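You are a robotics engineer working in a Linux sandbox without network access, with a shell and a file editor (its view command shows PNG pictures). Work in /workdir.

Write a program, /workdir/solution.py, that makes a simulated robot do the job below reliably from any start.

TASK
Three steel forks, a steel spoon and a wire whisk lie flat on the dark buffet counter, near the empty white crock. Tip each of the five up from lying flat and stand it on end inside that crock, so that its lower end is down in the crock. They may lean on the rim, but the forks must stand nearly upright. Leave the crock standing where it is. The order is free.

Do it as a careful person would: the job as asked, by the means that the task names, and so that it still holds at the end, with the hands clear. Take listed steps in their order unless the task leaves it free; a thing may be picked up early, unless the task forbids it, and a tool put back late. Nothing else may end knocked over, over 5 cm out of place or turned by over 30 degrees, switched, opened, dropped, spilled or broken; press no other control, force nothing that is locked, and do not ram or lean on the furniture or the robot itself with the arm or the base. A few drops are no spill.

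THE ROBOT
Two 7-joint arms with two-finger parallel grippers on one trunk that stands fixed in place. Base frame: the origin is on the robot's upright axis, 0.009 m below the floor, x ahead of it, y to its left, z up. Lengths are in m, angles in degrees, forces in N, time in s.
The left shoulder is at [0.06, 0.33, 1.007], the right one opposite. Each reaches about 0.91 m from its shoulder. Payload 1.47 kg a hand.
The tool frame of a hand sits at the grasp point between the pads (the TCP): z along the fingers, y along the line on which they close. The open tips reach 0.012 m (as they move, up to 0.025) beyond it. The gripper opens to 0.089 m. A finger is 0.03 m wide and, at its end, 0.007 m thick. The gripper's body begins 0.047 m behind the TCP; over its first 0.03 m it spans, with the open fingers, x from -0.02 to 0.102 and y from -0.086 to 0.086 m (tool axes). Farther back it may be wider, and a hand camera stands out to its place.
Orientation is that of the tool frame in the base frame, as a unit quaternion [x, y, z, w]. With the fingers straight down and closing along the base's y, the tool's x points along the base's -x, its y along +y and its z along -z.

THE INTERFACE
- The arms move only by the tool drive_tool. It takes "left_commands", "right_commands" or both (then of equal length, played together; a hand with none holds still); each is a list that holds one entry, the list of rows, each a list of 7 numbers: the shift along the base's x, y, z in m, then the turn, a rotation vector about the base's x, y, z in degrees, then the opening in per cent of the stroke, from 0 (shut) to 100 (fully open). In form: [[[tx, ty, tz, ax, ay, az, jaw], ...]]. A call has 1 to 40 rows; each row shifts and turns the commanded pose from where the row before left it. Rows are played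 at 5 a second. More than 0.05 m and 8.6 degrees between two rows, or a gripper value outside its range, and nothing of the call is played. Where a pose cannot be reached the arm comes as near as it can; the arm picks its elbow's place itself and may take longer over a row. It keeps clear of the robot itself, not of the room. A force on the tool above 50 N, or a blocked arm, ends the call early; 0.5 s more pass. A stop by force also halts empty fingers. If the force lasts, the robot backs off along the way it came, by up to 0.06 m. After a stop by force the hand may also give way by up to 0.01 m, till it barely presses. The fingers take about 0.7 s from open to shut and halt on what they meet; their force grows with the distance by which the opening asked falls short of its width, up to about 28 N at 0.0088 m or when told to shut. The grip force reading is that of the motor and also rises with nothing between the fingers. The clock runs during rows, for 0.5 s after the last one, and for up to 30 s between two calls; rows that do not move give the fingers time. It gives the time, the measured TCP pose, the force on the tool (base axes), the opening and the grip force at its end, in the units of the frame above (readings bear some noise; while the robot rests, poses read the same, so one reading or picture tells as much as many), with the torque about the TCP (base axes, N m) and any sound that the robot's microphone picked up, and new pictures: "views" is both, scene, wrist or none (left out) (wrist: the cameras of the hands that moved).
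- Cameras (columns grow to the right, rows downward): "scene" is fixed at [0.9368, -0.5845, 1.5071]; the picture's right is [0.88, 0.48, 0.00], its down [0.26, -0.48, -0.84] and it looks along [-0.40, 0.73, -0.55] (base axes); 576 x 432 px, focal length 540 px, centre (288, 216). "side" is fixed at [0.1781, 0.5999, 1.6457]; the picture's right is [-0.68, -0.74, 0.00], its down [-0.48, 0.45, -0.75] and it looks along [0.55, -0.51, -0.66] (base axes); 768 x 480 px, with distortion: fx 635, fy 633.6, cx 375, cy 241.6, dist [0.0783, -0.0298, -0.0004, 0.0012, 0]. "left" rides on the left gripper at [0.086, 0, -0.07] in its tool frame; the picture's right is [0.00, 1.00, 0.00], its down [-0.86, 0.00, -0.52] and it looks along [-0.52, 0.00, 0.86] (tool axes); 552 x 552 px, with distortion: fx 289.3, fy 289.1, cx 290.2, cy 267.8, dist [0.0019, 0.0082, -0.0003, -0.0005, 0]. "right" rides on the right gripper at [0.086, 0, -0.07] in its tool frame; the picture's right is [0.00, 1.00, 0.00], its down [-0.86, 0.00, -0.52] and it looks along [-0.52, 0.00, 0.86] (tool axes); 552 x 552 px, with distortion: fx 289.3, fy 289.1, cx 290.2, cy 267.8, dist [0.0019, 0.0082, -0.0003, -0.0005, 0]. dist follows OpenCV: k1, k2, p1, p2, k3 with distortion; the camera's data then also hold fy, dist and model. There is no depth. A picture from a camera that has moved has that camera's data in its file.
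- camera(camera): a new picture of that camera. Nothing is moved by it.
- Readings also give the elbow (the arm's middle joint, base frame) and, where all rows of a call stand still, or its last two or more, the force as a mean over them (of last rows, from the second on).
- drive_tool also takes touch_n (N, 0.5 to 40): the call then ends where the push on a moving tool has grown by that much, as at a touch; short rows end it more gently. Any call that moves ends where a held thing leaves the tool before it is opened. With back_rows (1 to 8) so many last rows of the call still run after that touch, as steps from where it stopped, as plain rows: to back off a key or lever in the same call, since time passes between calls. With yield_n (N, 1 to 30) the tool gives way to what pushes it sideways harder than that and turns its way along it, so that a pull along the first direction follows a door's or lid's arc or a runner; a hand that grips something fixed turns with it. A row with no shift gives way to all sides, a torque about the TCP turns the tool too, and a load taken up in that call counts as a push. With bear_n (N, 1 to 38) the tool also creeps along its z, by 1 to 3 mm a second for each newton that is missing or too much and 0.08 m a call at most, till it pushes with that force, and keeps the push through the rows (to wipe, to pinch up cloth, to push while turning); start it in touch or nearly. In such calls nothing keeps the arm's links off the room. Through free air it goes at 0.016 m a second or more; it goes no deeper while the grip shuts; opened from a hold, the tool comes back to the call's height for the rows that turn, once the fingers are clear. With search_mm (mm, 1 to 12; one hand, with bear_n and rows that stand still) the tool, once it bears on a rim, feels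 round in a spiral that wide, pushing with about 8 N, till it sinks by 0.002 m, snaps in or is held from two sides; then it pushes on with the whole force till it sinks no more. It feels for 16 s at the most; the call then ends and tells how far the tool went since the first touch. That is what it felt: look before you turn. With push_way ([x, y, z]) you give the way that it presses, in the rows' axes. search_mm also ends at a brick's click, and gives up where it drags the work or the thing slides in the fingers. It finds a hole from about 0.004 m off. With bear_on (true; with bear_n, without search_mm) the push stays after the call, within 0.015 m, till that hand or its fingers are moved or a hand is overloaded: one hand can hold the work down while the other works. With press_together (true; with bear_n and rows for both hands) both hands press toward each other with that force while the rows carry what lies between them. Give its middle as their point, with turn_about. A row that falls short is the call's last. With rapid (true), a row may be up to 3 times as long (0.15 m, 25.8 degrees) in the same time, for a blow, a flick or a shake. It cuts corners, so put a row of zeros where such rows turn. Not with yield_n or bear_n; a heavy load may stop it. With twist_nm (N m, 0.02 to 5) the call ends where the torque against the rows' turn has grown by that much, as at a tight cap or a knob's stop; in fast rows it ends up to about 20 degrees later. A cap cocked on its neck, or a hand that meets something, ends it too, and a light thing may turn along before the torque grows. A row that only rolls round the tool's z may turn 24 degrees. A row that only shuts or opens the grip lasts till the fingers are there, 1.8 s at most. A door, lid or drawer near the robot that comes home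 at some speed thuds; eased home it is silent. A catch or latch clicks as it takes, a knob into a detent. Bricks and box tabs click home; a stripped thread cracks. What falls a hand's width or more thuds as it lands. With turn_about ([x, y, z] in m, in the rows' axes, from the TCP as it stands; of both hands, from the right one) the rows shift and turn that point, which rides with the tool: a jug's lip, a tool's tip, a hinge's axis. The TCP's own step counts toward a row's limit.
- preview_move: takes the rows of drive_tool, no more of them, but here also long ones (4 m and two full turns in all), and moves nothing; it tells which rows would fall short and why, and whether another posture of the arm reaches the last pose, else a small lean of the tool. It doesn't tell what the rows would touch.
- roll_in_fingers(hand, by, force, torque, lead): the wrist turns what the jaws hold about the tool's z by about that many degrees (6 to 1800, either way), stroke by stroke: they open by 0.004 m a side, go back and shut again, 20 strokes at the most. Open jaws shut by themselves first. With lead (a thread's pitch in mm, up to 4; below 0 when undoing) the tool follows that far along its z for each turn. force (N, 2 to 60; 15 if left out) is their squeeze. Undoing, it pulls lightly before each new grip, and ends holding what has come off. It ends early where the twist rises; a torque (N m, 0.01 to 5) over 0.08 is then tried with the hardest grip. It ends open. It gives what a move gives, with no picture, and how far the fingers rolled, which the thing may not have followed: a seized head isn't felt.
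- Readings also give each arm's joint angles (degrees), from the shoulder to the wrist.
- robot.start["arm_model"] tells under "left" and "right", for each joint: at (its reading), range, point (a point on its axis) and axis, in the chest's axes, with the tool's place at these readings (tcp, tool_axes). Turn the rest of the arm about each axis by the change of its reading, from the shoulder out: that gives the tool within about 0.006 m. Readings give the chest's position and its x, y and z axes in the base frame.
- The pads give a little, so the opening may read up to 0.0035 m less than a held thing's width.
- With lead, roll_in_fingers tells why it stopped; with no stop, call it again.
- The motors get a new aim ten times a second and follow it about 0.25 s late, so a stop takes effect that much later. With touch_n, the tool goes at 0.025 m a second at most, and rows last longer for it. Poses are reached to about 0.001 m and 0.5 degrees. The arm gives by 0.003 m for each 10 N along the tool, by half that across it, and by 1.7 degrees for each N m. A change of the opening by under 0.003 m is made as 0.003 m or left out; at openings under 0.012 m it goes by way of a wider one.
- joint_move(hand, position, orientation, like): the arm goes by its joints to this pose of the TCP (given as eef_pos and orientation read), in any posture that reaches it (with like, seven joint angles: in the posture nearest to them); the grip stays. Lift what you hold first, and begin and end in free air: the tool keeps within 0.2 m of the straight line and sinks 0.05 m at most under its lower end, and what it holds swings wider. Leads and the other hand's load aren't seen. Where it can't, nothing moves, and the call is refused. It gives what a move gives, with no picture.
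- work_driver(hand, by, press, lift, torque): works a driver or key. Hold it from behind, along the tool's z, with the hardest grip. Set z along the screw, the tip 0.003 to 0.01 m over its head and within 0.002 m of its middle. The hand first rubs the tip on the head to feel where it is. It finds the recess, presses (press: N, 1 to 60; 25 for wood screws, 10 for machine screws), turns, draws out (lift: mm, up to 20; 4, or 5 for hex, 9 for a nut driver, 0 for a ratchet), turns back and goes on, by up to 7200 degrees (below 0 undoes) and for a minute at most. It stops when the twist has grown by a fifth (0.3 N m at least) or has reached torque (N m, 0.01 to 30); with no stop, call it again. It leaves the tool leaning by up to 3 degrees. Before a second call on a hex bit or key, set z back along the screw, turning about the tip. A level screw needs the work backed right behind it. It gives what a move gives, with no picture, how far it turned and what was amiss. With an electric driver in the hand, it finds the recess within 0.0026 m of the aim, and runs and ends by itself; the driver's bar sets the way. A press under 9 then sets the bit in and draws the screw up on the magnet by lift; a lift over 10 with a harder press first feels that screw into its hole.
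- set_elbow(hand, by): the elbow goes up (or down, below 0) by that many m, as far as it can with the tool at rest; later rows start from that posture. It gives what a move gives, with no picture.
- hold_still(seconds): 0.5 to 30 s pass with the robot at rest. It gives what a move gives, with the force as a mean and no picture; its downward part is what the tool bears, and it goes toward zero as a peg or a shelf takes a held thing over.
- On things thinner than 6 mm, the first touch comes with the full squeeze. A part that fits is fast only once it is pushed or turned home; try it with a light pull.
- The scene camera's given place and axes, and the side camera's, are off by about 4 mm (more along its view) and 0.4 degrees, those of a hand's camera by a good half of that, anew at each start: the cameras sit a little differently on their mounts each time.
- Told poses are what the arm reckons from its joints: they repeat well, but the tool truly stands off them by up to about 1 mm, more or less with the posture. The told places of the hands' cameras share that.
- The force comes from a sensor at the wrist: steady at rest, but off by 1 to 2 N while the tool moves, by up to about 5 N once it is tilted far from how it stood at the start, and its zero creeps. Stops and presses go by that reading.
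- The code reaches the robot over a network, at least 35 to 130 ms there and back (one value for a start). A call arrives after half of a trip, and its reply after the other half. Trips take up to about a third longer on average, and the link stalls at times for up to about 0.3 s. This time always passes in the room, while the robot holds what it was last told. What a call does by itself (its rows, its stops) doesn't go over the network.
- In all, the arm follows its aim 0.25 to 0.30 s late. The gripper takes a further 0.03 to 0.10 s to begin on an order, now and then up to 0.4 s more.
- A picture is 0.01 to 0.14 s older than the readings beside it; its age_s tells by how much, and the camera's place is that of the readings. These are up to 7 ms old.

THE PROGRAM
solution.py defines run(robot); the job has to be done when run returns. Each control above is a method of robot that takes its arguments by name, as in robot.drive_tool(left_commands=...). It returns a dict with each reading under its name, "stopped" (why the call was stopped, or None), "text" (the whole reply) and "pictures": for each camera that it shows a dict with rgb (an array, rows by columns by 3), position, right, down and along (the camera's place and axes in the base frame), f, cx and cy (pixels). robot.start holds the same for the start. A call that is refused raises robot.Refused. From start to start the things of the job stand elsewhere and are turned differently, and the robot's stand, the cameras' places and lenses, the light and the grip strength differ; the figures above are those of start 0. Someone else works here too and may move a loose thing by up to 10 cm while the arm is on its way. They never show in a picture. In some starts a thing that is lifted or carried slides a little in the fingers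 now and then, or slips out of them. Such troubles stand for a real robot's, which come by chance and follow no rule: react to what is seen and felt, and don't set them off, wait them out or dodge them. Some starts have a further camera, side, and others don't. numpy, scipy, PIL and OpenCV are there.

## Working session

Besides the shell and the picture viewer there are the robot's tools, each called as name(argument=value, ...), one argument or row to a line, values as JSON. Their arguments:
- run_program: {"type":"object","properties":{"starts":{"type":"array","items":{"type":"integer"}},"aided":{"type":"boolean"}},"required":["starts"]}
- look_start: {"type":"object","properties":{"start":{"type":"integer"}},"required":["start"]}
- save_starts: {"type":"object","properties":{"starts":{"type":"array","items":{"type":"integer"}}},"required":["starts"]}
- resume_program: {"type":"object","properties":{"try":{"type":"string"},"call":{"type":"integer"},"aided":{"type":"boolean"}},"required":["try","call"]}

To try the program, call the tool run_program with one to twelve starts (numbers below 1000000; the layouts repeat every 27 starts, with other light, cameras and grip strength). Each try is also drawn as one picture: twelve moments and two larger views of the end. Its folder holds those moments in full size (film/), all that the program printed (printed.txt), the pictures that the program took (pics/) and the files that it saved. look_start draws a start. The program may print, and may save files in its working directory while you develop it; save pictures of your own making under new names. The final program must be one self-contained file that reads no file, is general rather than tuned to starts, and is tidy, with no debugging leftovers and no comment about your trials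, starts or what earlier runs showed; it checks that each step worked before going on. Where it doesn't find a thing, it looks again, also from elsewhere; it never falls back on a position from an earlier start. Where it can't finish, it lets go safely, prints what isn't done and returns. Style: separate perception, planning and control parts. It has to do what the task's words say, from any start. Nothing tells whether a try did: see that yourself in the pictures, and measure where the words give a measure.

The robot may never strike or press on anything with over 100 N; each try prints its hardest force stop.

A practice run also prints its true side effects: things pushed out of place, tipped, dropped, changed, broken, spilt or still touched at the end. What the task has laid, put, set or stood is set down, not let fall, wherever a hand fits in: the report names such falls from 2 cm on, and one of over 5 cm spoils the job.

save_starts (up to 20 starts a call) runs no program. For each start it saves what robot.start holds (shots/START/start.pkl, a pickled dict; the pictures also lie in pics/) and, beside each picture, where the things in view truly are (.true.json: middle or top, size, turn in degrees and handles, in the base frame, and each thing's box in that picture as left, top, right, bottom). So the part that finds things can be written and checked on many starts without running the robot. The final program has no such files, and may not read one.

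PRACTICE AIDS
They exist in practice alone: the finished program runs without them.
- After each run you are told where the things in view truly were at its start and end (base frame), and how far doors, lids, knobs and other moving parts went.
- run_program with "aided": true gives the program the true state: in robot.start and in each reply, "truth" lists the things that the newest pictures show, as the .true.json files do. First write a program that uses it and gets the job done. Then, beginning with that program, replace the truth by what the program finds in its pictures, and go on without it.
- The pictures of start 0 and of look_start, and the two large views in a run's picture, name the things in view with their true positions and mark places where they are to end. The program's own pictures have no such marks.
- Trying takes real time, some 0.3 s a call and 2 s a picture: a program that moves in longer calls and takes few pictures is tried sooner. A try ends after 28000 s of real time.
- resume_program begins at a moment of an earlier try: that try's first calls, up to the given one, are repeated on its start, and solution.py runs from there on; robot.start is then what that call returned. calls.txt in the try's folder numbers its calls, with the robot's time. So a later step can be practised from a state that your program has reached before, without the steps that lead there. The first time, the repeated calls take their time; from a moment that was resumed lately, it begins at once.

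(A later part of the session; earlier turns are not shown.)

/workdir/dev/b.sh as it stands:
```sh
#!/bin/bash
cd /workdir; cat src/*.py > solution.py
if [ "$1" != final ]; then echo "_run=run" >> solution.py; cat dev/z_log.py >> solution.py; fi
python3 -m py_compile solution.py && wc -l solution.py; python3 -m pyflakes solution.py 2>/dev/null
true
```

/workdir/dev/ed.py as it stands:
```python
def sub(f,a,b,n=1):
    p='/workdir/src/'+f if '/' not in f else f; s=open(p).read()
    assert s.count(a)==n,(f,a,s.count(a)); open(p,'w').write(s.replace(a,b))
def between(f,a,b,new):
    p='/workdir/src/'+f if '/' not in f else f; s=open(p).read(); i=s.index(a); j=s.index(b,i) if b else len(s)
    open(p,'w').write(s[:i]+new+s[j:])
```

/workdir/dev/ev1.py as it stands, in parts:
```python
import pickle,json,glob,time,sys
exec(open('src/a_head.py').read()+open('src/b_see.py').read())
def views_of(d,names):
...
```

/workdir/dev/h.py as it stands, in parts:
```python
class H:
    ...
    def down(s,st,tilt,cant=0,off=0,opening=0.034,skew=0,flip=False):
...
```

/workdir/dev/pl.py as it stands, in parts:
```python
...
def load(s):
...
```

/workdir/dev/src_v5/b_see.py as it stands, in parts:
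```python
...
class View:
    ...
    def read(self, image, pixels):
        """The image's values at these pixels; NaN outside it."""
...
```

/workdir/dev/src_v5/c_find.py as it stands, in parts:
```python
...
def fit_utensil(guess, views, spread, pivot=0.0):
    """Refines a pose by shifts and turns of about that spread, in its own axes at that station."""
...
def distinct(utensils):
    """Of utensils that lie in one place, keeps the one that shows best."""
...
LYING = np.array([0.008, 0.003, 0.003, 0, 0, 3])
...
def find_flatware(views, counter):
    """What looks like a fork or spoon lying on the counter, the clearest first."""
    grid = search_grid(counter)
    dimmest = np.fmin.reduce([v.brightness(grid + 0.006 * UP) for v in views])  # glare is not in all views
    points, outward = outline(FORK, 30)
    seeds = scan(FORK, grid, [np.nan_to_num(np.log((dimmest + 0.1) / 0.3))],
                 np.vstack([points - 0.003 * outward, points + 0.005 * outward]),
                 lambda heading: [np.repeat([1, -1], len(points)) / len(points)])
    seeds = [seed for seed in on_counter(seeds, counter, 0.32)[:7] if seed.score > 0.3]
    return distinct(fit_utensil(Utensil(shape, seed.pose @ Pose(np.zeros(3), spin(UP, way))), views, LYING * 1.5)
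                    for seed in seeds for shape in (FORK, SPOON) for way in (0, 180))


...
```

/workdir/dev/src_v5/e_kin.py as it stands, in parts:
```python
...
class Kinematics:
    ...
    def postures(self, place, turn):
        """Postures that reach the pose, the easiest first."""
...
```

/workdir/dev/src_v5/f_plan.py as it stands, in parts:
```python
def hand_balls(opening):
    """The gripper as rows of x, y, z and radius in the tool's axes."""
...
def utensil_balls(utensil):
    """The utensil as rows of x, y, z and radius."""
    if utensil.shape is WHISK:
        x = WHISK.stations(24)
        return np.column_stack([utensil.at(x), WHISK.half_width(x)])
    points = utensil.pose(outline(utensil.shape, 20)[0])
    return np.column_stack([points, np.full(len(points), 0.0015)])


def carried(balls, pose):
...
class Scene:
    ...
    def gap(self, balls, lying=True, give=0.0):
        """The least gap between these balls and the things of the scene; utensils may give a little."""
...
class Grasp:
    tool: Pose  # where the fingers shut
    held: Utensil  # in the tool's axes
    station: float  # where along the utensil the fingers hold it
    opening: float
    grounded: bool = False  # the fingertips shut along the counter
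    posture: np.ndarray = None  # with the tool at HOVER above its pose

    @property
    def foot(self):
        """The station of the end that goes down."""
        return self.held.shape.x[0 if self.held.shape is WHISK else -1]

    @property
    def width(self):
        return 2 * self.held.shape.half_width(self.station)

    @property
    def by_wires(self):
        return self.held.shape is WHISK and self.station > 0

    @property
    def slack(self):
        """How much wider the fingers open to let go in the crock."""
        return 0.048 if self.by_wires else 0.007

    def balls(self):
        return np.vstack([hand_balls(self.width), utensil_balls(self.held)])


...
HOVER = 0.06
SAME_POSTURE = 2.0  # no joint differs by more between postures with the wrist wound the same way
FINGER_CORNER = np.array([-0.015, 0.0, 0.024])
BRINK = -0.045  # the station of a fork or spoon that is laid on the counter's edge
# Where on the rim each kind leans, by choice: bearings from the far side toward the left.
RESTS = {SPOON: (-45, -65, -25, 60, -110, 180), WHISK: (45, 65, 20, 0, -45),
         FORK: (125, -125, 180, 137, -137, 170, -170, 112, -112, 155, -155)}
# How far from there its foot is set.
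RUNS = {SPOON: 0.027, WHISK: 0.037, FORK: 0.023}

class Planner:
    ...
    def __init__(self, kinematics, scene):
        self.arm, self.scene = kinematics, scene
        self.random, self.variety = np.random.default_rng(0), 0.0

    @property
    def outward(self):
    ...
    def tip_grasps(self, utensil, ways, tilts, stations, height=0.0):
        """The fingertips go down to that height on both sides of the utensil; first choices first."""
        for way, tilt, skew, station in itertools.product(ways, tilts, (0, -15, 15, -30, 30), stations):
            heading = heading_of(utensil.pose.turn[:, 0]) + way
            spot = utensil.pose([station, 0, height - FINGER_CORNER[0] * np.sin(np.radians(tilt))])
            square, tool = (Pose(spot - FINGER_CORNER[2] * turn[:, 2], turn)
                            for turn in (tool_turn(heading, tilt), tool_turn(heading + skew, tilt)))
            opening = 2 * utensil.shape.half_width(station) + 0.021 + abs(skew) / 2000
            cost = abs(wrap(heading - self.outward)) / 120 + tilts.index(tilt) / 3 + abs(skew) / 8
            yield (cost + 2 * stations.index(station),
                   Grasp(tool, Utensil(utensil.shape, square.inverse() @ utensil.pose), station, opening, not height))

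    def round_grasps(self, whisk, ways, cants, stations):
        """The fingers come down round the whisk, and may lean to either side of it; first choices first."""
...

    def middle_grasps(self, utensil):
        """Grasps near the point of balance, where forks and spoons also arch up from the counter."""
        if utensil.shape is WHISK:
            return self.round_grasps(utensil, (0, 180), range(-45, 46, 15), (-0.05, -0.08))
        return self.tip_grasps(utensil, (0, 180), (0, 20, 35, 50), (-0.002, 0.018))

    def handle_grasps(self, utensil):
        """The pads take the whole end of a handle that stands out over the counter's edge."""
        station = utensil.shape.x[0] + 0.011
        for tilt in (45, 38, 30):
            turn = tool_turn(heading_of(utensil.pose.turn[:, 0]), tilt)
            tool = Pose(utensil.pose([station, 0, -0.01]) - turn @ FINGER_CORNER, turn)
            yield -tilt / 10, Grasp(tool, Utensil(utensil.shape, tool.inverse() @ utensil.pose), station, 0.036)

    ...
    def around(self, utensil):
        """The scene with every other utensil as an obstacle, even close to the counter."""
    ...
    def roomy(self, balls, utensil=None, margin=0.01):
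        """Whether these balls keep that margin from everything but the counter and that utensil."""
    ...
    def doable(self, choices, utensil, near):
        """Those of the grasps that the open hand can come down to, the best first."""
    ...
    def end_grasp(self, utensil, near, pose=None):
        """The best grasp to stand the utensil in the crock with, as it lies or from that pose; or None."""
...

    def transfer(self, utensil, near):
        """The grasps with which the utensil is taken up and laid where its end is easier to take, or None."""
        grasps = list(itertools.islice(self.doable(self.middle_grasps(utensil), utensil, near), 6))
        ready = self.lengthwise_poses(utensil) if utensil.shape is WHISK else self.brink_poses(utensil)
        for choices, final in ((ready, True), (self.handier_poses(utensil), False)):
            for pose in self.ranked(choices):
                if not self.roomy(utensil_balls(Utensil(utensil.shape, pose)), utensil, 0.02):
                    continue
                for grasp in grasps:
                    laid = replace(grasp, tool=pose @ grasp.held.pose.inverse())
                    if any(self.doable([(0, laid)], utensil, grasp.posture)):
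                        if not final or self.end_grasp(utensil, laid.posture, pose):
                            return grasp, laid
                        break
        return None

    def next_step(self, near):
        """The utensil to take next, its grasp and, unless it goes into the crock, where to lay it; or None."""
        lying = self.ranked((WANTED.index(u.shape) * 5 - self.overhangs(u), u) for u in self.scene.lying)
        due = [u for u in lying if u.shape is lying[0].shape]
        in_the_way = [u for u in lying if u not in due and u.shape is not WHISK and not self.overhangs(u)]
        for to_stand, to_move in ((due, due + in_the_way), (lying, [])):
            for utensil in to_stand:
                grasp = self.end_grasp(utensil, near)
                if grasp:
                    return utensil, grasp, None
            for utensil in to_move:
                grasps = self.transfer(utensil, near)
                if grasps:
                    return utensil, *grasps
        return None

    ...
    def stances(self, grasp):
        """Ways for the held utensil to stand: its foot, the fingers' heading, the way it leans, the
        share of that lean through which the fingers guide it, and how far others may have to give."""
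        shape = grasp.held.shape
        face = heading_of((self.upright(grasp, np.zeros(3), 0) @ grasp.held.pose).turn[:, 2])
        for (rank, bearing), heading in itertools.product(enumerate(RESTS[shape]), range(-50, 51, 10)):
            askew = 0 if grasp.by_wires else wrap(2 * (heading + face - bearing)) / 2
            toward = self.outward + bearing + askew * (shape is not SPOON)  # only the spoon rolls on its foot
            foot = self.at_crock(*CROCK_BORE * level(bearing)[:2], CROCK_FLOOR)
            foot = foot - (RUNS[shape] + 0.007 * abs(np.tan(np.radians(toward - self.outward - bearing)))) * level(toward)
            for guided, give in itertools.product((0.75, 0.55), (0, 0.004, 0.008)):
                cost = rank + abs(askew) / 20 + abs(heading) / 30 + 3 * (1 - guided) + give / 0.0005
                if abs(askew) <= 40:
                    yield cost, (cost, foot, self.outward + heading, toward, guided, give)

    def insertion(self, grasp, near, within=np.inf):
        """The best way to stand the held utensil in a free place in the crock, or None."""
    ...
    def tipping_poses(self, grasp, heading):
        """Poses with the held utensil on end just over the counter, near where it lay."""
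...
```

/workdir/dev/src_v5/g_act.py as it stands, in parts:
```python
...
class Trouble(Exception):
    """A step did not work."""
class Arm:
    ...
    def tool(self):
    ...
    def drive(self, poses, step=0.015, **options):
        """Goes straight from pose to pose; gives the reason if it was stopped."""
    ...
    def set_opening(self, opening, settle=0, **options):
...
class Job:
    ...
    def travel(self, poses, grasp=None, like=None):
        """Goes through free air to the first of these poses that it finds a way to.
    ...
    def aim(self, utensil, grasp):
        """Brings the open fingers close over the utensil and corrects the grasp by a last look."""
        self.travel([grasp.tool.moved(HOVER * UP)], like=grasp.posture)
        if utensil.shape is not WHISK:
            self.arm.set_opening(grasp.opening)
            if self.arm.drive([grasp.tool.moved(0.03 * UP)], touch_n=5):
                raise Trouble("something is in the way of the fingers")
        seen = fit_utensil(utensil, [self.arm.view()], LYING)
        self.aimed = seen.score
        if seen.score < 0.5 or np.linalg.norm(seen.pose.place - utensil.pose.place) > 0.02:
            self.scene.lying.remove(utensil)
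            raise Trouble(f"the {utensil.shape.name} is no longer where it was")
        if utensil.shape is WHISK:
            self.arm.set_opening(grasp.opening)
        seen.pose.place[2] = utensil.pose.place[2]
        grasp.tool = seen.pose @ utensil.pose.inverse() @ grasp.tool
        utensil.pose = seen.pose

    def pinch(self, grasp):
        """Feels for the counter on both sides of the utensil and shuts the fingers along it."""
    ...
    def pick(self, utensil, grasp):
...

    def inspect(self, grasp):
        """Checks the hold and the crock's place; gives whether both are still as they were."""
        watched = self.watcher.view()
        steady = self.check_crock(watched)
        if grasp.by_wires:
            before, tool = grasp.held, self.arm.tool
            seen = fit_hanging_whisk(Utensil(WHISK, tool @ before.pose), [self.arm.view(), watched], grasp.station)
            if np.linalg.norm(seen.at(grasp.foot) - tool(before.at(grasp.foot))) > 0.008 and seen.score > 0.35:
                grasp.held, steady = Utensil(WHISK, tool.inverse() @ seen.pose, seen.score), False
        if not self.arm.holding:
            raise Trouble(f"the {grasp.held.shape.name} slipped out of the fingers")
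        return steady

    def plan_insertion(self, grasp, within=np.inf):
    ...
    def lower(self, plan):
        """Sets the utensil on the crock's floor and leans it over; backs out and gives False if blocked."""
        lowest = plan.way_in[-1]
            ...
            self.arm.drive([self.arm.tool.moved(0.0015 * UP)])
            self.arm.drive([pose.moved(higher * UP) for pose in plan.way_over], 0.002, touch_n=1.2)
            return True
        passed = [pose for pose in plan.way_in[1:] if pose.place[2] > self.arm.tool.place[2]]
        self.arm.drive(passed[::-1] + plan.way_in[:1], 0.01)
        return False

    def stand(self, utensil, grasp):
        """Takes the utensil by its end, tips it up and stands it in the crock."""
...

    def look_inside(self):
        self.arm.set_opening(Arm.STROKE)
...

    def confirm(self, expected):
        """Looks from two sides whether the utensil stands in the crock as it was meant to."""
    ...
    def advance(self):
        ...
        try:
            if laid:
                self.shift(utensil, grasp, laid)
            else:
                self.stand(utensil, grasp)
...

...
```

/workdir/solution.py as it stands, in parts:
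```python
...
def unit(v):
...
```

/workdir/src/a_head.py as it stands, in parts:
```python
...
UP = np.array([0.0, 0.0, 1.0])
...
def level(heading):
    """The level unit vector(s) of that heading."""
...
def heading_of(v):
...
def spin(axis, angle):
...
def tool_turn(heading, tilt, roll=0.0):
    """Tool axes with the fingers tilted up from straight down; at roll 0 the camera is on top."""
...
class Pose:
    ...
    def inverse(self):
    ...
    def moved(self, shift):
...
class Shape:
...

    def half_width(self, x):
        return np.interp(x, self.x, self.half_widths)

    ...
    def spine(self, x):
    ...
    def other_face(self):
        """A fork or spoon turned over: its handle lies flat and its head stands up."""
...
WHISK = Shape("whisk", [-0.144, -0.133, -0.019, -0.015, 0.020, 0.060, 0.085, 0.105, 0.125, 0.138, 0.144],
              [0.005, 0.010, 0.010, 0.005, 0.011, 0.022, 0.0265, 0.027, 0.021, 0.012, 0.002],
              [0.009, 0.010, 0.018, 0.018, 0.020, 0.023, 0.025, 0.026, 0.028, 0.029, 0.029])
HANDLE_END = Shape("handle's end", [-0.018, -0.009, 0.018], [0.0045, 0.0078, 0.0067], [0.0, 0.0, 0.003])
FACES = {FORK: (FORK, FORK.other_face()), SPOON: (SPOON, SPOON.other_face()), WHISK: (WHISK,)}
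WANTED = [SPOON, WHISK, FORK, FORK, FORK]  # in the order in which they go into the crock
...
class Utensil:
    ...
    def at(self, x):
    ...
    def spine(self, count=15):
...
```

```bash
cd /workdir; export OMP_NUM_THREADS=1 OPENBLAS_NUM_THREADS=1; cat > /tmp/e.py <<'EOF'
exec(open('/workdir/dev/ed.py').read())
sub('c_find.py','''    return distinct(fit_utensil(Utensil(shape, seed.pose @ Pose(np.zeros(3), spin(UP, way))), views, LYING * 1.5)
                    for seed in seeds for shape in (FORK, SPOON) for way in (0, 180))
''','''    fits = [fit_utensil(Utensil(shape, seed.pose @ Pose(np.zeros(3), spin(UP, way))), views, LYING * 1.5)
            for seed in seeds for shape in FLATWARE for way in (0, 180)]
    return distinct(replace(fit, score=fit.score - 0.05 * fit.shape.turned_over) for fit in fits)
''')
sub('a_head.py','''FACES = {FORK: (FORK, FORK.other_face()), SPOON: (SPOON, SPOON.other_face()), WHISK: (WHISK,)}''','''FLATWARE = [FORK, SPOON, FORK.other_face(), SPOON.other_face()]''')
f='f_plan.py'
sub(f,'''    posture: np.ndarray = None  # with the tool at HOVER above its pose
''','''    dragged: bool = False  # the utensil is drawn to this pose along the counter
    posture: np.ndarray = None  # with the tool at HOVER above its pose
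''')
sub(f,'''        """The station of the end that goes down."""
        return self.held.shape.x[0 if self.held.shape is WHISK else -1]
''','''        return self.held.shape.foot
''')
sub('a_head.py','''    def half_width(self, x):''','''    @property
    def foot(self):
        """The station of the end that goes down into the crock."""
        return self.x[0 if self is WHISK else -1]

    def half_width(self, x):''')
sub(f,'''112, -112, 155, -155)}''','''112, -112, 155, -155, -97, 97, -85, 85)}''')
sub(f,'''        self.random, self.variety = np.random.default_rng(0), 0.0
''','''        self.random, self.variety = np.random.default_rng(0), 0.0
        self.blocked = []  # how the held utensil was to stand where it did not get down
''')
sub(f,'''height - FINGER_CORNER[0] * np.sin(np.radians(tilt))])''','''height + abs(FINGER_CORNER[0] * np.sin(np.radians(tilt)))])''')
between(f,'    def middle_grasps','    def handle_grasps','''    def lifting_grasps(self, utensil):
        """Grasps to carry the utensil lying: on the whisk's handle, or where flatware rises from the counter."""
        if utensil.shape is WHISK:
            return self.round_grasps(utensil, (0, 180), range(-45, 46, 15), (-0.05, -0.08, -0.115))
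        return self.tip_grasps(utensil, (0, 180), TILTS, (HEAD,) if utensil.shape.turned_over else (-0.002, 0.018))

''')
sub(f,'''BRINK = -0.045''','''TILTS = (0, 20, 35, 50, -20)  # of fingers that pinch a fork or spoon on the counter, by choice
HEAD = 0.058  # the station at which a fork or spoon is widest
BRINK = -0.045''')
sub(f,'''    def transfer(self, utensil, near):
        """The grasps with which the utensil is taken up and laid where its end is easier to take, or None."""
        grasps = list(itertools.islice(self.doable(self.middle_grasps(utensil), utensil, near), 6))
''','''    def drag(self, utensil, near):
        """The grasps with which a fork or spoon is drawn by one end toward the open counter, or None."""
        counter, others = self.scene.counter, self.around(utensil)
        least = min(0.003, others.gap(utensil_balls(utensil), False) - 0.001)
        toward = heading_of(counter([0.1, 0.05, 0]) - utensil.pose.place)
        for grasp in self.doable(self.tip_grasps(utensil, (0, 180), TILTS, (HEAD, -0.07)), utensil, near):
            for shift in 0.06 * level(toward + np.array([0, 30, -30, 60, -60, 90, -90])):
                swept = np.vstack([carried(grasp.balls(), grasp.tool.moved(part)) for part in np.linspace(0, shift, 7)])
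                laid = replace(grasp, tool=grasp.tool.moved(shift), dragged=True)
                if (counter.inverse()(utensil.pose.place + shift)[0] > 0.04 and others.gap(swept, False) > least
                        and any(self.doable([(0, laid)], utensil, grasp.posture))):
                    return grasp, laid
        return None

    def transfer(self, utensil, near):
        """The grasps with which the utensil is taken and laid where its end is easier to take, or None."""
        grasps = list(itertools.islice(self.doable(self.lifting_grasps(utensil), utensil, near), 6))
        if not grasps and utensil.shape is not WHISK:
            return self.drag(utensil, near)
''')
sub(f,'''if u.shape is lying[0].shape]''','''if u.shape == lying[0].shape]''')
sub(f,'''(shape is not SPOON)''','''(shape != SPOON)''')
sub(f,'''        face = heading_of(''','''        taken = [other.at(other.shape.foot) for other in self.scene.standing + self.blocked]
        face = heading_of(''')
sub(f,'''            for guided, give in itertools.product((0.75, 0.55), (0, 0.004, 0.008)):
                cost = rank + abs(askew) / 20 + abs(heading) / 30 + 3 * (1 - guided) + give / 0.0005
''','''            crowding = sum(max(0, 0.02 - np.linalg.norm((foot - other)[:2])) for other in taken)
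            for guided, give in itertools.product((0.75, 0.55), (0, 0.004, 0.008)):
                cost = rank + abs(askew) / 20 + abs(heading) / 30 + 3 * (1 - guided) + (give + crowding) / 0.0005
''')
f='g_act.py'
sub(f,'''        self.travel([grasp.tool.moved(HOVER * UP)], like=grasp.posture)
        if utensil.shape is not WHISK:
            self.arm.set_opening(grasp.opening)
            if self.arm.drive([grasp.tool.moved(0.03 * UP)], touch_n=5):
                raise Trouble("something is in the way of the fingers")
''','''        hover = grasp.tool.moved(HOVER * UP)
        wide = utensil.shape is WHISK and self.planner.roomy(carried(hand_balls(Arm.STROKE), hover), utensil, 0.002)
        self.arm.set_opening(Arm.STROKE if wide else grasp.opening)  # wide fingers hide less of the whisk
        self.travel([hover], like=grasp.posture)
        if utensil.shape is not WHISK and self.arm.drive([grasp.tool.moved(0.03 * UP)], touch_n=5):
            raise Trouble("something is in the way of the fingers")
''')
sub(f,'''        if utensil.shape is WHISK:
            self.arm.set_opening(grasp.opening)
        seen.pose''','''        if wide:
            self.arm.set_opening(grasp.opening)
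        seen.pose''')
sub(f,'''    def inspect(self, grasp):''','''    def drag(self, utensil, grasp, laid):
        """Draws the utensil to another place, with the fingertips on the counter."""
        shift = laid.tool.place - grasp.tool.place
        try:
            self.aim(utensil, grasp)
            self.pinch(grasp)
            self.arm.drive([self.arm.tool.moved(shift)], 0.005, bear_n=1.5)
            self.arm.set_opening(grasp.opening)
            utensil.pose = utensil.pose.moved(shift)
        finally:
            self.arm.drive([self.arm.tool.moved(HOVER * UP)])

    def inspect(self, grasp):''')
between(f,'    def stand(self, utensil, grasp):','    def look_inside','''    def insert(self, grasp, plan):
        """Lowers the upright utensil into the crock, elsewhere if it is blocked; gives how it should stand."""
        self.planner.blocked = []
        for attempt in range(6):
            self.travel(plan.way_in[:1], grasp, plan.posture)
            if self.inspect(grasp) or attempt >= 2:
                if self.lower(plan):
                    self.arm.set_opening(self.arm.width + grasp.slack)
                    self.arm.drive(plan.way_out, 0.01)
                if not self.arm.holding:
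                    return plan.standing
                self.planner.blocked.append(plan.standing)
            plan = self.plan_insertion(grasp, SAME_POSTURE)
        raise Trouble("the way into the crock is blocked")

    def stand(self, utensil, grasp):
        """Takes the utensil by its end, tips it up and stands it in the crock."""
        self.pick(utensil, grasp)
        plan = self.plan_insertion(grasp)
        self.travel(self.planner.tipping_poses(grasp, heading_of(plan.way_in[0].turn[:, 2])), grasp, plan.posture)
        tipped, posture = self.arm.tool, self.arm.posture
        try:
            self.confirm(self.insert(grasp, plan))
        finally:
            if self.arm.holding:
                self.travel([tipped], grasp, posture)

''')
sub(f,'''0.002, touch_n=1.2)
            return True''','''0.002, touch_n=1.2)
            self.arm.drive([self.arm.tool.moved(-0.006 * UP)], 0.0007, touch_n=1.0)  # a foot that drops may skid
            return True''')
sub(f,'''                self.shift(utensil, grasp, laid)
''','''                (self.drag if laid.dragged else self.shift)(utensil, grasp, laid)
''')
EOF
python /tmp/e.py; grep -n middle_grasps -r src dev/*.py; dev/b.sh; cat > dev/t9.py <<'EOF'
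# forks' places with a skidded whisk
exec(open('dev/pl.py').read().split("if __name__")[0])
for s in map(int,sys.argv[1:]):
    P=load(s%27); sc=P.scene; R=np.random.default_rng(s); q=P.arm.postures(sc.counter.place+0.22*UP,tool_turn(P.outward,45))[0]
    sc.lying=[]; out=[]
    for shape in (SPOON,WHISK,FORK,FORK,FORK):
        if shape is WHISK:
            b=R.uniform(25,75); turn=spin(UP,P.outward+b)@spin([0,1,0],30-86); foot=sc.crock+0.004*UP-0.04*level(P.outward+b)
            sc.standing.append(Utensil(WHISK,Pose(foot-turn@WHISK.spine(-0.144),turn))); out.append(round(b)); continue
        u=Utensil(shape,Pose(sc.counter([0.045,0.08,0]),sc.counter.turn)); t=time.time(); g=P.end_grasp(u,q)
        if not g: out.append(None); continue
        I=P.insertion(g,g.posture); sc.standing.append(I.standing); out.append(P.dbg+[round(time.time()-t)])
    print(s,*out[1:],flush=True)
EOF
python dev/t9.py 0 1 2 3 4 5 > /tmp/a & python dev/t9.py 6 7 8 9 10 11; wait; cat /tmp/a
```

```text
1486 solution.py
6 52 [125, -50, 8, 75, 8, 0, 0] [180, 0, 8, 55, 0, 0, 0] [-119, 20, 8, 75, 0, 8, 1]
7 56 [125, -50, 8, 75, 0, 0, 0] [-179, -10, 8, 75, 0, 0, 0] [-119, 20, 8, 75, 0, 8, 1]
8 41 [125, -50, 8, 75, 0, 0, 0] [185, 40, 8, 75, 0, 0, 0] [-119, 20, 8, 75, 0, 4, 1]
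9 69 [125, -50, 8, 75, 0, 0, 0] [180, 0, 8, 75, 16, 0, 0] [-172, -40, 7, 75, 0, 4, 1]
10 73 [125, -50, 8, 75, 0, 0, 0] [180, 0, 8, 55, 0, 0, 0] [188, -40, 7, 75, 0, 4, 1]
11 31 [125, -50, 8, 75, 0, 0, 0] [-119, 20, 8, 75, 0, 0, 0] [182, 50, 7, 75, 0, 0, 1]
0 57 [180, 0, 8, 75, 8, 0, 1] [119, -20, 8, 75, 8, 0, 1] [-119, 20, 8, 75, 8, 8, 1]
1 51 [125, -50, 8, 75, 8, 0, 0] [172, -30, 8, 75, 0, 0, 0] [-119, 20, 8, 75, 0, 8, 1]
2 38 [125, -50, 8, 75, 8, 0, 0] [179, 10, 8, 75, 0, 4, 1] [-119, 20, 8, 75, 0, 4, 0]
3 29 [125, -50, 8, 75, 0, 0, 0] [-119, 20, 8, 75, 0, 0, 0] [182, 50, 7, 75, 0, 0, 1]
4 72 [125, -50, 8, 75, 0, 0, 0] [-179, -10, 8, 75, 0, 0, 0] [-172, -40, 7, 75, 0, 4, 1]
5 65 [125, -50, 8, 75, 8, 0, 0] [180, 0, 8, 55, 0, 0, 0] [188, -40, 7, 75, 0, 4, 1]
```

```bash
cd /workdir; cat > dev/z_rel.py <<'EOF'

def _run(robot):
    side='left' if robot.start['left_grip_width']<0.06 else 'right'; w=robot.start[side+'_grip_width']
    def play(rows,**o): return robot.drive_tool(**{side+'_commands':[rows]},**o)
    play([[0,0,-0.00067,0,0,0,0]]*9,touch_n=1.0)
    jaw=min(100,(w+(0.048 if w>0.03 else 0.007))/0.000887)
    play([[0]*6+[jaw]]*3); play([[0]*6+[jaw]]*10)
EOF
dev/b.sh; cat dev/z_rel.py >> solution.py
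```

```text
1486 solution.py
```

resume_program(
  try="029_start1020",
  call=79,
  aided=true,
)

```text
start 1020: the program ran to its end; ended at 162 s after 3 calls; force stops 0; side effects: none; picture: runs/033_start1020/film.png
truly, at the start (base frame, m): fork middle [0.631, 0.053, 0.861], turned -4.0 degrees; fork middle [0.628, 0.133, 0.861], turned 170.0 degrees; fork middle [0.64, 0.236, 0.861], turned 143.0 degrees; spoon middle [0.622, -0.036, 0.861], turned -4.0 degrees; cutlery crock middle [0.815, 0.11, 0.922], turned -4.0 degrees; whisk middle [0.698, 0.393, 0.881], turned 160.0 degrees
truly, at the end (base frame, m): fork middle [0.631, 0.053, 0.861], turned -4.0 degrees; fork middle [0.628, 0.133, 0.861], turned 170.0 degrees; fork middle [0.64, 0.236, 0.861], turned 143.0 degrees; spoon middle [0.833, 0.078, 0.942], turned 119.0 degrees; cutlery crock middle [0.815, 0.11, 0.922], turned -4.0 degrees; whisk middle [0.838, 0.127, 0.99], turned 18.0 degrees; granola dispenser knob middle [0.957, 0.07, 1.054], turned to -0.0 degrees (shut 0.0, open 360.0); oat rings dispenser knob middle [0.971, 0.26, 1.054], turned to -0.0 degrees (shut 0.0, open 360.0); granola dispenser middle [0.998, 0.067, 1.11], turned -94.0 degrees; cereal cabinet drawer middle [0.793, 0.14, 0.714], slid to 0.0 (shut 0.0, open 0.4); oat rings dispenser middle [1.011, 0.257, 1.11], turned -94.0 degrees; cereal-side toaster cancel button middle [0.797, -0.219, 0.893], slid to -0.0 (shut 0.0, open 0.002); corn flakes dispenser knob middle [0.984, 0.449, 1.054], turned to -0.0 degrees (shut 0.0, open 360.0); serving tongs middle [0.565, -0.317, 0.898], turned -90.0 degrees; cereal-side toaster lever middle [0.914, -0.258, 0.977], slid to -0.0 (shut 0.0, open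 0.076); bread loaf middle [0.658, -0.418, 0.919], turned -91.0 degrees
truly, parts that move: milk jug lid turns from 0 (shut) to 85 (open) degrees: -0 at the start, -0 to -0 on the way, -0 at the end; cereal-side toaster cancel button slides from 0 (shut) to 2 (open) mm: -0 at the start, -0 to -0 on the way, -0 at the end; cereal-side toaster browning dial turns from 0 (shut) to 250 (open) degrees: 100 at the start, 100 to 100 on the way, 100 at the end; granola dispenser knob turns from 0 (shut) to 360 (open) degrees: -0 at the start, -0 to -0 on the way, -0 at the end; oat rings dispenser knob turns from 0 (shut) to 360 (open) degrees: -0 at the start, -0 to -0 on the way, -0 at the end; cereal cabinet drawer slides from 0 (shut) to 400 (open) mm: 0 at the start, 0 to 0 on the way, 0 at the end; corn flakes dispenser knob turns from 0 (shut) to 360 (open) degrees: -0 at the start, -0 to -0 on the way, -0 at the end; cereal-side toaster lever slides from 0 (shut) to 76 (open) mm: -0 at the start, -0 to -0 on the way, -0 at the end
```

resume_program(
  try="029_start1007",
  call=145,
  aided=true,
)

```text
start 1007: the program ran to its end; ended at 280 s after 3 calls; force stops 0; side effects: none; picture: runs/034_start1007/film.png
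truly, at the start (base frame, m): fork middle [0.532, -0.383, 0.859], turned 125.0 degrees; crock top [0.701, -0.444, 0.858], turned -47.0 degrees; fork middle [0.577, -0.313, 0.859], turned -47.0 degrees; fork middle [0.718, -0.312, 0.859], turned -44.0 degrees; spoon middle [0.517, -0.505, 0.859], turned -44.0 degrees; cutlery crock middle [0.701, -0.444, 0.92], turned -47.0 degrees; whisk middle [0.79, -0.217, 0.879], turned -73.0 degrees; bread loaf middle [0.355, -0.605, 0.916], turned -134.0 degrees; serving tongs middle [0.227, -0.589, 0.895], turned -133.0 degrees; cereal-side toaster cancel button middle [0.464, -0.674, 0.89], slid to -0.0 (shut 0.0, open 0.002); bread board middle [0.257, -0.629, 0.866], turned -133.0 degrees; cereal-side toaster browning dial middle [0.418, -0.713, 0.89], turned to 100.0 degrees (shut 0.0, open 250.0); cereal-side toaster lever middle [0.524, -0.782, 0.975], slid to -0.0 (shut 0.0, open 0.076); bread loaf middle [0.227, -0.726, 0.916], turned -134.0 degrees; granola dispenser knob middle [0.778, -0.57, 1.052], turned to -0.0 degrees (shut 0.0, open 360.0); cereal-side toaster middle [0.536, -0.795, 0.947], turned -137.0 degrees
truly, at the end (base frame, m): fork middle [0.532, -0.383, 0.859], turned 125.0 degrees; crock top [0.701, -0.444, 0.858], turned -47.0 degrees; fork middle [0.577, -0.313, 0.859], turned -47.0 degrees; fork middle [0.718, -0.312, 0.859], turned -44.0 degrees; spoon middle [0.723, -0.474, 0.94], turned 129.0 degrees; cutlery crock middle [0.701, -0.444, 0.92], turned -47.0 degrees; whisk middle [0.726, -0.435, 0.987], turned 29.0 degrees; granola dispenser knob middle [0.778, -0.57, 1.052], turned to -0.0 degrees (shut 0.0, open 360.0); oat rings dispenser knob middle [0.916, -0.439, 1.052], turned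 to -0.0 degrees (shut 0.0, open 360.0); granola dispenser middle [0.806, -0.599, 1.107], turned -137.0 degrees; oat rings dispenser middle [0.944, -0.469, 1.107], turned -137.0 degrees; cereal cabinet drawer middle [0.704, -0.407, 0.712], slid to 0.0 (shut 0.0, open 0.4); corn flakes dispenser knob middle [1.054, -0.309, 1.052], turned to -0.0 degrees (shut 0.0, open 360.0); corn flakes dispenser middle [1.082, -0.339, 1.107], turned -137.0 degrees; granola dispenser lid middle [0.822, -0.617, 1.369], turned to -0.0 degrees (shut 0.0, open 88.0); oat rings dispenser lid middle [0.961, -0.487, 1.369], turned to -0.0 degrees (shut 0.0, open 88.0)
truly, parts that move: cereal-side toaster cancel button slides from 0 (shut) to 2 (open) mm: -0 at the start, -0 to -0 on the way, -0 at the end; cereal-side toaster browning dial turns from 0 (shut) to 250 (open) degrees: 100 at the start, 100 to 100 on the way, 100 at the end; cereal-side toaster lever slides from 0 (shut) to 76 (open) mm: -0 at the start, -0 to -0 on the way, -0 at the end; granola dispenser knob turns from 0 (shut) to 360 (open) degrees: -0 at the start, -0 to -0 on the way, -0 at the end; chafing dish lid turns from 0 (shut) to 68 (open) degrees: -0 at the start, -0 to -0 on the way, -0 at the end; chafing dish heat dial turns from 0 (shut) to 120 (open) degrees: 0 at the start, 0 to 0 on the way, 0 at the end; milk jug lid turns from 0 (shut) to 85 (open) degrees: -0 at the start, -0 to -0 on the way, -0 at the end; oat rings dispenser knob turns from 0 (shut) to 360 (open) degrees: -0 at the start, -0 to -0 on the way, -0 at the end
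```

resume_program(
  try="026_start133",
  call=78,
  aided=true,
)

```text
start 133: the program ran to its end; ended at 152 s after 3 calls; force stops 0; side effects: whisk does not stay where it was left; picture: runs/035_start133/film.png
truly, at the start (base frame, m): fork middle [0.675, 0.148, 0.856], turned -170.0 degrees; fork middle [0.611, 0.23, 0.856], turned 6.0 degrees; fork middle [0.604, 0.299, 0.856], turned 6.0 degrees; spoon middle [0.64, 0.062, 0.856], turned 27.0 degrees; cutlery crock middle [0.79, 0.249, 0.917], turned 6.0 degrees; whisk middle [0.674, 0.385, 0.876], turned -163.0 degrees; serving tongs middle [0.621, -0.216, 0.892], turned -80.0 degrees; bread loaf middle [0.711, -0.124, 0.913], turned -81.0 degrees
truly, at the end (base frame, m): fork middle [0.675, 0.148, 0.856], turned -170.0 degrees; fork middle [0.611, 0.23, 0.856], turned 6.0 degrees; fork middle [0.604, 0.299, 0.856], turned 6.0 degrees; spoon middle [0.813, 0.216, 0.937], turned 141.0 degrees; cutlery crock middle [0.79, 0.248, 0.917], turned 8.0 degrees; whisk middle [0.818, 0.275, 0.999], turned 39.0 degrees; granola dispenser knob middle [0.937, 0.235, 1.049], turned to -0.0 degrees (shut 0.0, open 360.0); oat rings dispenser knob middle [0.916, 0.424, 1.049], turned to -0.0 degrees (shut 0.0, open 360.0); granola dispenser middle [0.978, 0.24, 1.104], turned -84.0 degrees; cereal cabinet drawer middle [0.763, 0.275, 0.709], slid to 0.0 (shut 0.0, open 0.4); oat rings dispenser middle [0.957, 0.429, 1.104], turned -84.0 degrees; cereal-side toaster cancel button middle [0.832, -0.078, 0.887], slid to -0.0 (shut 0.0, open 0.002); serving tongs middle [0.621, -0.216, 0.892], turned -80.0 degrees; corn flakes dispenser knob middle [0.895, 0.613, 1.049], turned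 to -0.0 degrees (shut 0.0, open 360.0); cereal-side toaster lever middle [0.954, -0.095, 0.972], slid to -0.0 (shut 0.0, open 0.076); bread loaf middle [0.73, -0.299, 0.913], turned -81.0 degrees
truly, parts that move: milk jug lid turns from 0 (shut) to 85 (open) degrees: -0 at the start, -0 to -0 on the way, -0 at the end; oat rings dispenser knob turns from 0 (shut) to 360 (open) degrees: -0 at the start, -0 to -0 on the way, -0 at the end; granola dispenser knob turns from 0 (shut) to 360 (open) degrees: -0 at the start, -0 to -0 on the way, -0 at the end; cereal cabinet drawer slides from 0 (shut) to 400 (open) mm: 0 at the start, 0 to 0 on the way, 0 at the end; cereal-side toaster cancel button slides from 0 (shut) to 2 (open) mm: -0 at the start, -0 to -0 on the way, -0 at the end; cereal-side toaster browning dial turns from 0 (shut) to 250 (open) degrees: 100 at the start, 100 to 100 on the way, 100 at the end; cereal-side toaster lever slides from 0 (shut) to 76 (open) mm: -0 at the start, -0 to -0 on the way, -0 at the end; corn flakes dispenser knob turns from 0 (shut) to 360 (open) degrees: -0 at the start, -0 to -0 on the way, -0 at the end
```

```bash
cd /workdir; for r in runs/03[345]*; do echo $r; grep -v '^$' $r/printed.txt | sed 's/ q \[[^]]*\]//; s/\(fo\|cu\) \[[^;]*;\?//g' | cut -c1-170; done
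```

```text
runs/033_start1020
      1 drive l {'touch_n': 1.0} t 158.0 [0.8234, 0.1205, 0.9889] F [0.1, 0.0, -0.3] w 0.0195  stopped in row 5 (left hand): the force on the tool changed by as much as w
      0      > sp [0.833, 0.078, 0.942] y119 t81;   wh [0.839, 0.127, 1.005] y21 t77;  
      2 drive l {} t 159.4 [0.8235, 0.1205, 0.9889] F [0.3, -0.2, -0.4] w 0.0267  
      0      > wh [0.838, 0.127, 0.99] y18 t56
      3 drive l {} t 162.1 [0.8235, 0.1205, 0.9889] F [0.1, -0.2, 0.0] w 0.0267  
runs/034_start1007
      1 drive r {'touch_n': 1.0} t 276.1 [0.7276, -0.423, 1.0396] F [0.0, -0.1, -0.1] w 0.0404  stopped in row 5 (right hand): the force on the tool changed by as much as
      0      > sp [0.723, -0.474, 0.94] y128 t81;  wh [0.725, -0.426, 1.003] y33 t77;   
      2 drive r {} t 277.7 [0.7276, -0.4231, 1.0396] F [-0.4, -0.4, -0.2] w 0.088  
      0      > sp [0.723, -0.474, 0.94] y129 t81; wh [0.726, -0.435, 0.987] y29 t56
      3 drive r {} t 280.4 [0.7276, -0.4231, 1.0396] F [-0.2, -0.2, -0.1] w 0.088  
runs/035_start133
      1 drive l {'touch_n': 1.0} t 147.7 [0.8009, 0.2538, 0.9798] F [0.2, -0.2, 0.4] w 0.0208  stopped in row 3 (left hand): the force on the tool changed by as much as w
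      0      >    wh [0.813, 0.267, 1.0] y34 t77;  sp [0.813, 0.216, 0.937] y140 t82
      2 drive l {} t 149.1 [0.8008, 0.2538, 0.9798] F [0.1, -0.1, 0.1] w 0.0275  
      0      > sp [0.813, 0.216, 0.937] y141 t82; wh [0.818, 0.275, 0.999] y39 t73
      3 drive l {} t 151.6 [0.8008, 0.2538, 0.9798] F [0.1, -0.1, 0.1] w 0.0275  
```

```bash
cd /workdir; cat > dev/z_rel.py <<'EOF'

def _run(robot):
    side='left' if robot.start['left_grip_width']<0.06 else 'right'; w=robot.start[side+'_grip_width']
    def play(rows,**o): return robot.r.drive_tool(**{side+'_commands':[np.array(rows,float).tolist()]},**o)
    def wh(r):
        t=[t for t in r['truth'] if t['name']=='whisk'][0]; c=np.array([t for t in r['truth'] if t['name']=='cutlery crock'][0]['centre'])
        a=unit(np.array(t['centre'])-t['handles'][0]); f=t['centre']-0.144*a
        return a,f,f"tilt {t['tilt']} lean {np.degrees(np.arccos(a[2])):.1f} head {heading_of(a):.0f} handle r {1e3*np.linalg.norm((t['handles'][0]-c)[:2]):.0f} mid r {1e3*np.linalg.norm((t['centre']-c)[:2]):.0f}"
    r=play([[0]*7]); a,f,s=wh(r); d=level(heading_of(a)); print('#',s)
    jaw=min(100,(w+(0.048 if w>0.03 else 0.015))/0.000887)
    for sh in (0.018,-0.004,-0.004,-0.004,-0.003,-0.003):
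        a,f,s=wh(r); piv=f+0.135*a-np.array(r[side+'_eef_pos'])
        play([[0,0,0.0003,*(-np.degrees(sh/0.135)/5*np.cross(UP,d)),0]]*5,turn_about=piv.tolist())
        r=play([[0,0,-0.00067,0,0,0,0]]*9,touch_n=1.0); s=wh(r)[2]
        play([[0]*6+[jaw]]*3); r=play([[0]*6+[jaw]]*5); s1=wh(r)[2]; r=play([[0]*6+[jaw]]*40); print('#',s,'->',s1,'->',wh(r)[2])
        if wh(r)[0][2]<0.93: break
        r=play([[0]*6+[x] for x in np.linspace(jaw,0,8)])
EOF
dev/b.sh; cat dev/z_rel.py >> solution.py
```

```text
1486 solution.py
```

resume_program(
  try="029_start1020",
  call=79,
  aided=true,
)

```text
start 1020: the program ran to its end; ended at 266 s after 37 calls; force stops 0; side effects: whisk is still touched; picture: runs/036_start1020/film.png
truly, at the start (base frame, m): fork middle [0.631, 0.053, 0.861], turned -4.0 degrees; fork middle [0.628, 0.133, 0.861], turned 170.0 degrees; fork middle [0.64, 0.236, 0.861], turned 143.0 degrees; spoon middle [0.622, -0.036, 0.861], turned -4.0 degrees; cutlery crock middle [0.815, 0.11, 0.922], turned -4.0 degrees; whisk middle [0.698, 0.393, 0.881], turned 160.0 degrees
truly, at the end (base frame, m): fork middle [0.631, 0.053, 0.861], turned -4.0 degrees; fork middle [0.628, 0.133, 0.861], turned 170.0 degrees; fork middle [0.64, 0.236, 0.861], turned 143.0 degrees; spoon middle [0.835, 0.081, 0.942], turned 116.0 degrees; cutlery crock middle [0.819, 0.115, 0.922], turned -7.0 degrees; whisk middle [0.852, 0.134, 1.005], turned 56.0 degrees; granola dispenser knob middle [0.957, 0.07, 1.054], turned to -0.0 degrees (shut 0.0, open 360.0); oat rings dispenser knob middle [0.971, 0.26, 1.054], turned to -0.0 degrees (shut 0.0, open 360.0); granola dispenser middle [0.998, 0.067, 1.11], turned -94.0 degrees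; oat rings dispenser middle [1.011, 0.257, 1.11], turned -94.0 degrees; cereal cabinet drawer middle [0.793, 0.14, 0.714], slid to 0.0 (shut 0.0, open 0.4); cereal-side toaster cancel button middle [0.797, -0.219, 0.893], slid to -0.0 (shut 0.0, open 0.002); corn flakes dispenser knob middle [0.984, 0.449, 1.054], turned to -0.0 degrees (shut 0.0, open 360.0); serving tongs middle [0.565, -0.317, 0.898], turned -90.0 degrees; cereal-side toaster lever middle [0.914, -0.258, 0.977], slid to -0.0 (shut 0.0, open 0.076); bread loaf middle [0.658, -0.418, 0.919], turned -91.0 degrees
truly, parts that move: granola dispenser knob turns from 0 (shut) to 360 (open) degrees: -0 at the start, -0 to -0 on the way, -0 at the end; oat rings dispenser knob turns from 0 (shut) to 360 (open) degrees: -0 at the start, -0 to -0 on the way, -0 at the end; cereal cabinet drawer slides from 0 (shut) to 400 (open) mm: 0 at the start, 0 to 0 on the way, 0 at the end; cereal-side toaster cancel button slides from 0 (shut) to 2 (open) mm: -0 at the start, -0 to -0 on the way, -0 at the end; corn flakes dispenser knob turns from 0 (shut) to 360 (open) degrees: -0 at the start, -0 to -0 on the way, -0 at the end; cereal-side toaster lever slides from 0 (shut) to 76 (open) mm: -0 at the start, -0 to -0 on the way, -0 at the end
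```

resume_program(
  try="029_start1007",
  call=145,
  aided=true,
)

```text
start 1007: the program ran to its end; ended at 387 s after 37 calls; force stops 0; side effects: whisk is still touched; picture: runs/037_start1007/film.png
truly, at the start (base frame, m): fork middle [0.532, -0.383, 0.859], turned 125.0 degrees; crock top [0.701, -0.444, 0.858], turned -47.0 degrees; fork middle [0.577, -0.313, 0.859], turned -47.0 degrees; fork middle [0.718, -0.312, 0.859], turned -44.0 degrees; spoon middle [0.517, -0.505, 0.859], turned -44.0 degrees; cutlery crock middle [0.701, -0.444, 0.92], turned -47.0 degrees; whisk middle [0.79, -0.217, 0.879], turned -73.0 degrees; bread loaf middle [0.355, -0.605, 0.916], turned -134.0 degrees; serving tongs middle [0.227, -0.589, 0.895], turned -133.0 degrees; cereal-side toaster cancel button middle [0.464, -0.674, 0.89], slid to -0.0 (shut 0.0, open 0.002); bread board middle [0.257, -0.629, 0.866], turned -133.0 degrees; cereal-side toaster browning dial middle [0.418, -0.713, 0.89], turned to 100.0 degrees (shut 0.0, open 250.0); cereal-side toaster lever middle [0.524, -0.782, 0.975], slid to -0.0 (shut 0.0, open 0.076); bread loaf middle [0.227, -0.726, 0.916], turned -134.0 degrees; granola dispenser knob middle [0.778, -0.57, 1.052], turned to -0.0 degrees (shut 0.0, open 360.0); cereal-side toaster middle [0.536, -0.795, 0.947], turned -137.0 degrees
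truly, at the end (base frame, m): fork middle [0.532, -0.383, 0.859], turned 125.0 degrees; fork middle [0.577, -0.313, 0.859], turned -47.0 degrees; fork middle [0.718, -0.312, 0.859], turned -44.0 degrees; spoon middle [0.723, -0.474, 0.94], turned 129.0 degrees; cutlery crock middle [0.701, -0.444, 0.92], turned -47.0 degrees; whisk middle [0.732, -0.425, 1.002], turned 33.0 degrees; granola dispenser knob middle [0.778, -0.57, 1.052], turned to -0.0 degrees (shut 0.0, open 360.0); oat rings dispenser knob middle [0.916, -0.439, 1.052], turned to -0.0 degrees (shut 0.0, open 360.0); granola dispenser middle [0.806, -0.599, 1.107], turned -137.0 degrees; oat rings dispenser middle [0.944, -0.469, 1.107], turned -137.0 degrees; cereal cabinet drawer middle [0.704, -0.407, 0.712], slid to 0.0 (shut 0.0, open 0.4); corn flakes dispenser knob middle [1.054, -0.309, 1.052], turned to -0.0 degrees (shut 0.0, open 360.0); corn flakes dispenser middle [1.082, -0.339, 1.107], turned -137.0 degrees; granola dispenser lid middle [0.822, -0.617, 1.369], turned to -0.0 degrees (shut 0.0, open 88.0); oat rings dispenser lid middle [0.961, -0.487, 1.369], turned to -0.0 degrees (shut 0.0, open 88.0); apple middle [1.001, 0.134, 1.073], turned -72.0 degrees
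truly, parts that move: cereal-side toaster cancel button slides from 0 (shut) to 2 (open) mm: -0 at the start, -0 to -0 on the way, -0 at the end; cereal-side toaster browning dial turns from 0 (shut) to 250 (open) degrees: 100 at the start, 100 to 100 on the way, 100 at the end; cereal-side toaster lever slides from 0 (shut) to 76 (open) mm: -0 at the start, -0 to -0 on the way, -0 at the end; granola dispenser knob turns from 0 (shut) to 360 (open) degrees: -0 at the start, -0 to -0 on the way, -0 at the end; oat rings dispenser knob turns from 0 (shut) to 360 (open) degrees: -0 at the start, -0 to -0 on the way, -0 at the end; cereal cabinet drawer slides from 0 (shut) to 400 (open) mm: 0 at the start, 0 to 0 on the way, 0 at the end; corn flakes dispenser knob turns from 0 (shut) to 360 (open) degrees: -0 at the start, -0 to -0 on the way, -0 at the end; granola dispenser lid turns from 0 (shut) to 88 (open) degrees: -0 at the start, -0 to -0 on the way, -0 at the end
```

```bash
cd /workdir; for r in runs/03[67]*; do echo $r; grep -v '^$' $r/printed.txt | cut -c1-190; done
```

```text
runs/036_start1020
# tilt 77 lean 4.5 head 18 handle r 23 mid r 29
# tilt 84 lean 2.2 head -162 handle r 32 mid r 29 -> tilt 81 lean 1.0 head -45 handle r 36 mid r 36 -> tilt 81 lean 1.0 head -45 handle r 36 mid r 36
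# tilt 79 lean 2.2 head 18 handle r 33 mid r 36 -> tilt 79 lean 2.2 head 18 handle r 33 mid r 36 -> tilt 79 lean 2.5 head 34 handle r 34 mid r 37
# tilt 77 lean 3.9 head 22 handle r 32 mid r 38 -> tilt 77 lean 3.9 head 22 handle r 32 mid r 38 -> tilt 77 lean 3.9 head 22 handle r 32 mid r 38
# tilt 76 lean 5.4 head 23 handle r 30 mid r 38 -> tilt 76 lean 5.4 head 23 handle r 30 mid r 38 -> tilt 76 lean 5.4 head 23 handle r 30 mid r 38
# tilt 75 lean 6.6 head 32 handle r 29 mid r 38 -> tilt 75 lean 6.6 head 32 handle r 29 mid r 38 -> tilt 75 lean 6.6 head 32 handle r 29 mid r 38
# tilt 78 lean 8.5 head 81 handle r 32 mid r 39 -> tilt 76 lean 10.1 head 102 handle r 30 mid r 36 -> tilt 76 lean 10.8 head 101 handle r 29 mid r 36
runs/037_start1007
# tilt 77 lean 4.5 head 39 handle r 23 mid r 29
# tilt 84 lean 3.5 head -143 handle r 33 mid r 28 -> tilt 84 lean 9.2 head -67 handle r 34 mid r 36 -> tilt 84 lean 9.2 head -67 handle r 34 mid r 36
# tilt 80 lean 2.1 head 0 handle r 33 mid r 36 -> tilt 80 lean 2.1 head 0 handle r 33 mid r 36 -> tilt 80 lean 2.1 head 0 handle r 33 mid r 36
# tilt 78 lean 3.6 head 11 handle r 31 mid r 36 -> tilt 78 lean 4.3 head 9 handle r 31 mid r 36 -> tilt 78 lean 4.3 head 9 handle r 31 mid r 36
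# tilt 76 lean 6.1 head 21 handle r 28 mid r 36 -> tilt 76 lean 5.9 head 14 handle r 29 mid r 36 -> tilt 76 lean 5.9 head 14 handle r 29 mid r 36
# tilt 75 lean 7.0 head 24 handle r 27 mid r 36 -> tilt 75 lean 7.0 head 24 handle r 27 mid r 36 -> tilt 75 lean 7.0 head 24 handle r 27 mid r 36
# tilt 74 lean 8.5 head 24 handle r 25 mid r 37 -> tilt 74 lean 8.5 head 24 handle r 25 mid r 37 -> tilt 74 lean 8.5 head 24 handle r 25 mid r 37
```

```bash
cd /workdir; cat > /tmp/e.py <<'EOF'
exec(open('/workdir/dev/ed.py').read())
f='f_plan.py'
sub(f,'''# How far from there its foot is set.
RUNS = {SPOON: 0.027, WHISK: 0.037, FORK: 0.023}''','''# How far from there its foot is set, and through what share of its lean the fingers guide it.
RUNS = {SPOON: 0.027, WHISK: 0.031, FORK: 0.023}
GUIDED = {SPOON: 0.75, WHISK: 0.87, FORK: 0.75}''')
sub(f,'itertools.product((0.75, 0.55), (0,','itertools.product((GUIDED[shape], 0.55), (0,')
EOF
python /tmp/e.py; dev/b.sh; cat dev/z_resume.py >> solution.py; echo "_resume('029_start1005',251)" >> solution.py
```

```text
1487 solution.py
```

resume_program(
  try="029_start1005",
  call=251,
  aided=true,
)

```text
start 1005: the program ran to its end; ended at 748 s after 139 calls; force stops 0; side effects: crock fork7 on the floor; picture: runs/038_start1005/film.png
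truly, at the start (base frame, m): fork middle [0.645, 0.095, 0.852], turned -4.0 degrees; fork middle [0.649, 0.165, 0.852], turned -4.0 degrees; fork middle [0.669, 0.237, 0.852], turned -8.0 degrees; spoon middle [0.636, 0.006, 0.852], turned -4.0 degrees; cutlery crock middle [0.811, 0.13, 0.913], turned 76.0 degrees; whisk middle [0.742, 0.358, 0.872], turned 151.0 degrees; serving tongs middle [0.581, -0.276, 0.888], turned -90.0 degrees
truly, at the end (base frame, m): fork middle [0.8, 0.171, 0.935], turned -70.0 degrees; fork middle [0.415, 0.049, 0.002], turned 175.0 degrees; fork middle [0.77, 0.14, 0.935], turned -14.0 degrees; spoon middle [0.834, 0.099, 0.933], turned 119.0 degrees; cutlery crock middle [0.811, 0.13, 0.913], turned 76.0 degrees; whisk middle [0.842, 0.151, 0.995], turned 21.0 degrees; serving tongs middle [0.581, -0.276, 0.888], turned -90.0 degrees; bread loaf middle [0.674, -0.376, 0.909], turned -91.0 degrees; butter portion middle [0.895, -0.502, 1.192], turned -94.0 degrees; bread loaf middle [0.686, -0.2, 0.909], turned -91.0 degrees; bread board middle [0.63, -0.285, 0.859], turned -90.0 degrees
truly, parts that move: cereal cabinet drawer slides from 0 (shut) to 400 (open) mm: 35.8 at the start, 35.8 to 35.8 on the way, 35.8 at the end; cereal-side toaster cancel button slides from 0 (shut) to 2 (open) mm: -0 at the start, -0 to -0 on the way, -0 at the end; granola dispenser knob turns from 0 (shut) to 360 (open) degrees: -0 at the start, -0 to -0 on the way, -0 at the end; oat rings dispenser knob turns from 0 (shut) to 360 (open) degrees: -0 at the start, -0 to -0 on the way, -0 at the end; cereal-side toaster browning dial turns from 0 (shut) to 250 (open) degrees: 100 at the start, 100 to 100 on the way, 100 at the end; corn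 flakes dispenser knob turns from 0 (shut) to 360 (open) degrees: -0 at the start, -0 to -0 on the way, -0 at the end; milk jug lid turns from 0 (shut) to 85 (open) degrees: -0 at the start, -0 to -0 on the way, -0 at the end; cereal-side toaster lever slides from 0 (shut) to 76 (open) mm: -0 at the start, -0 to -0 on the way, -0 at the end
```

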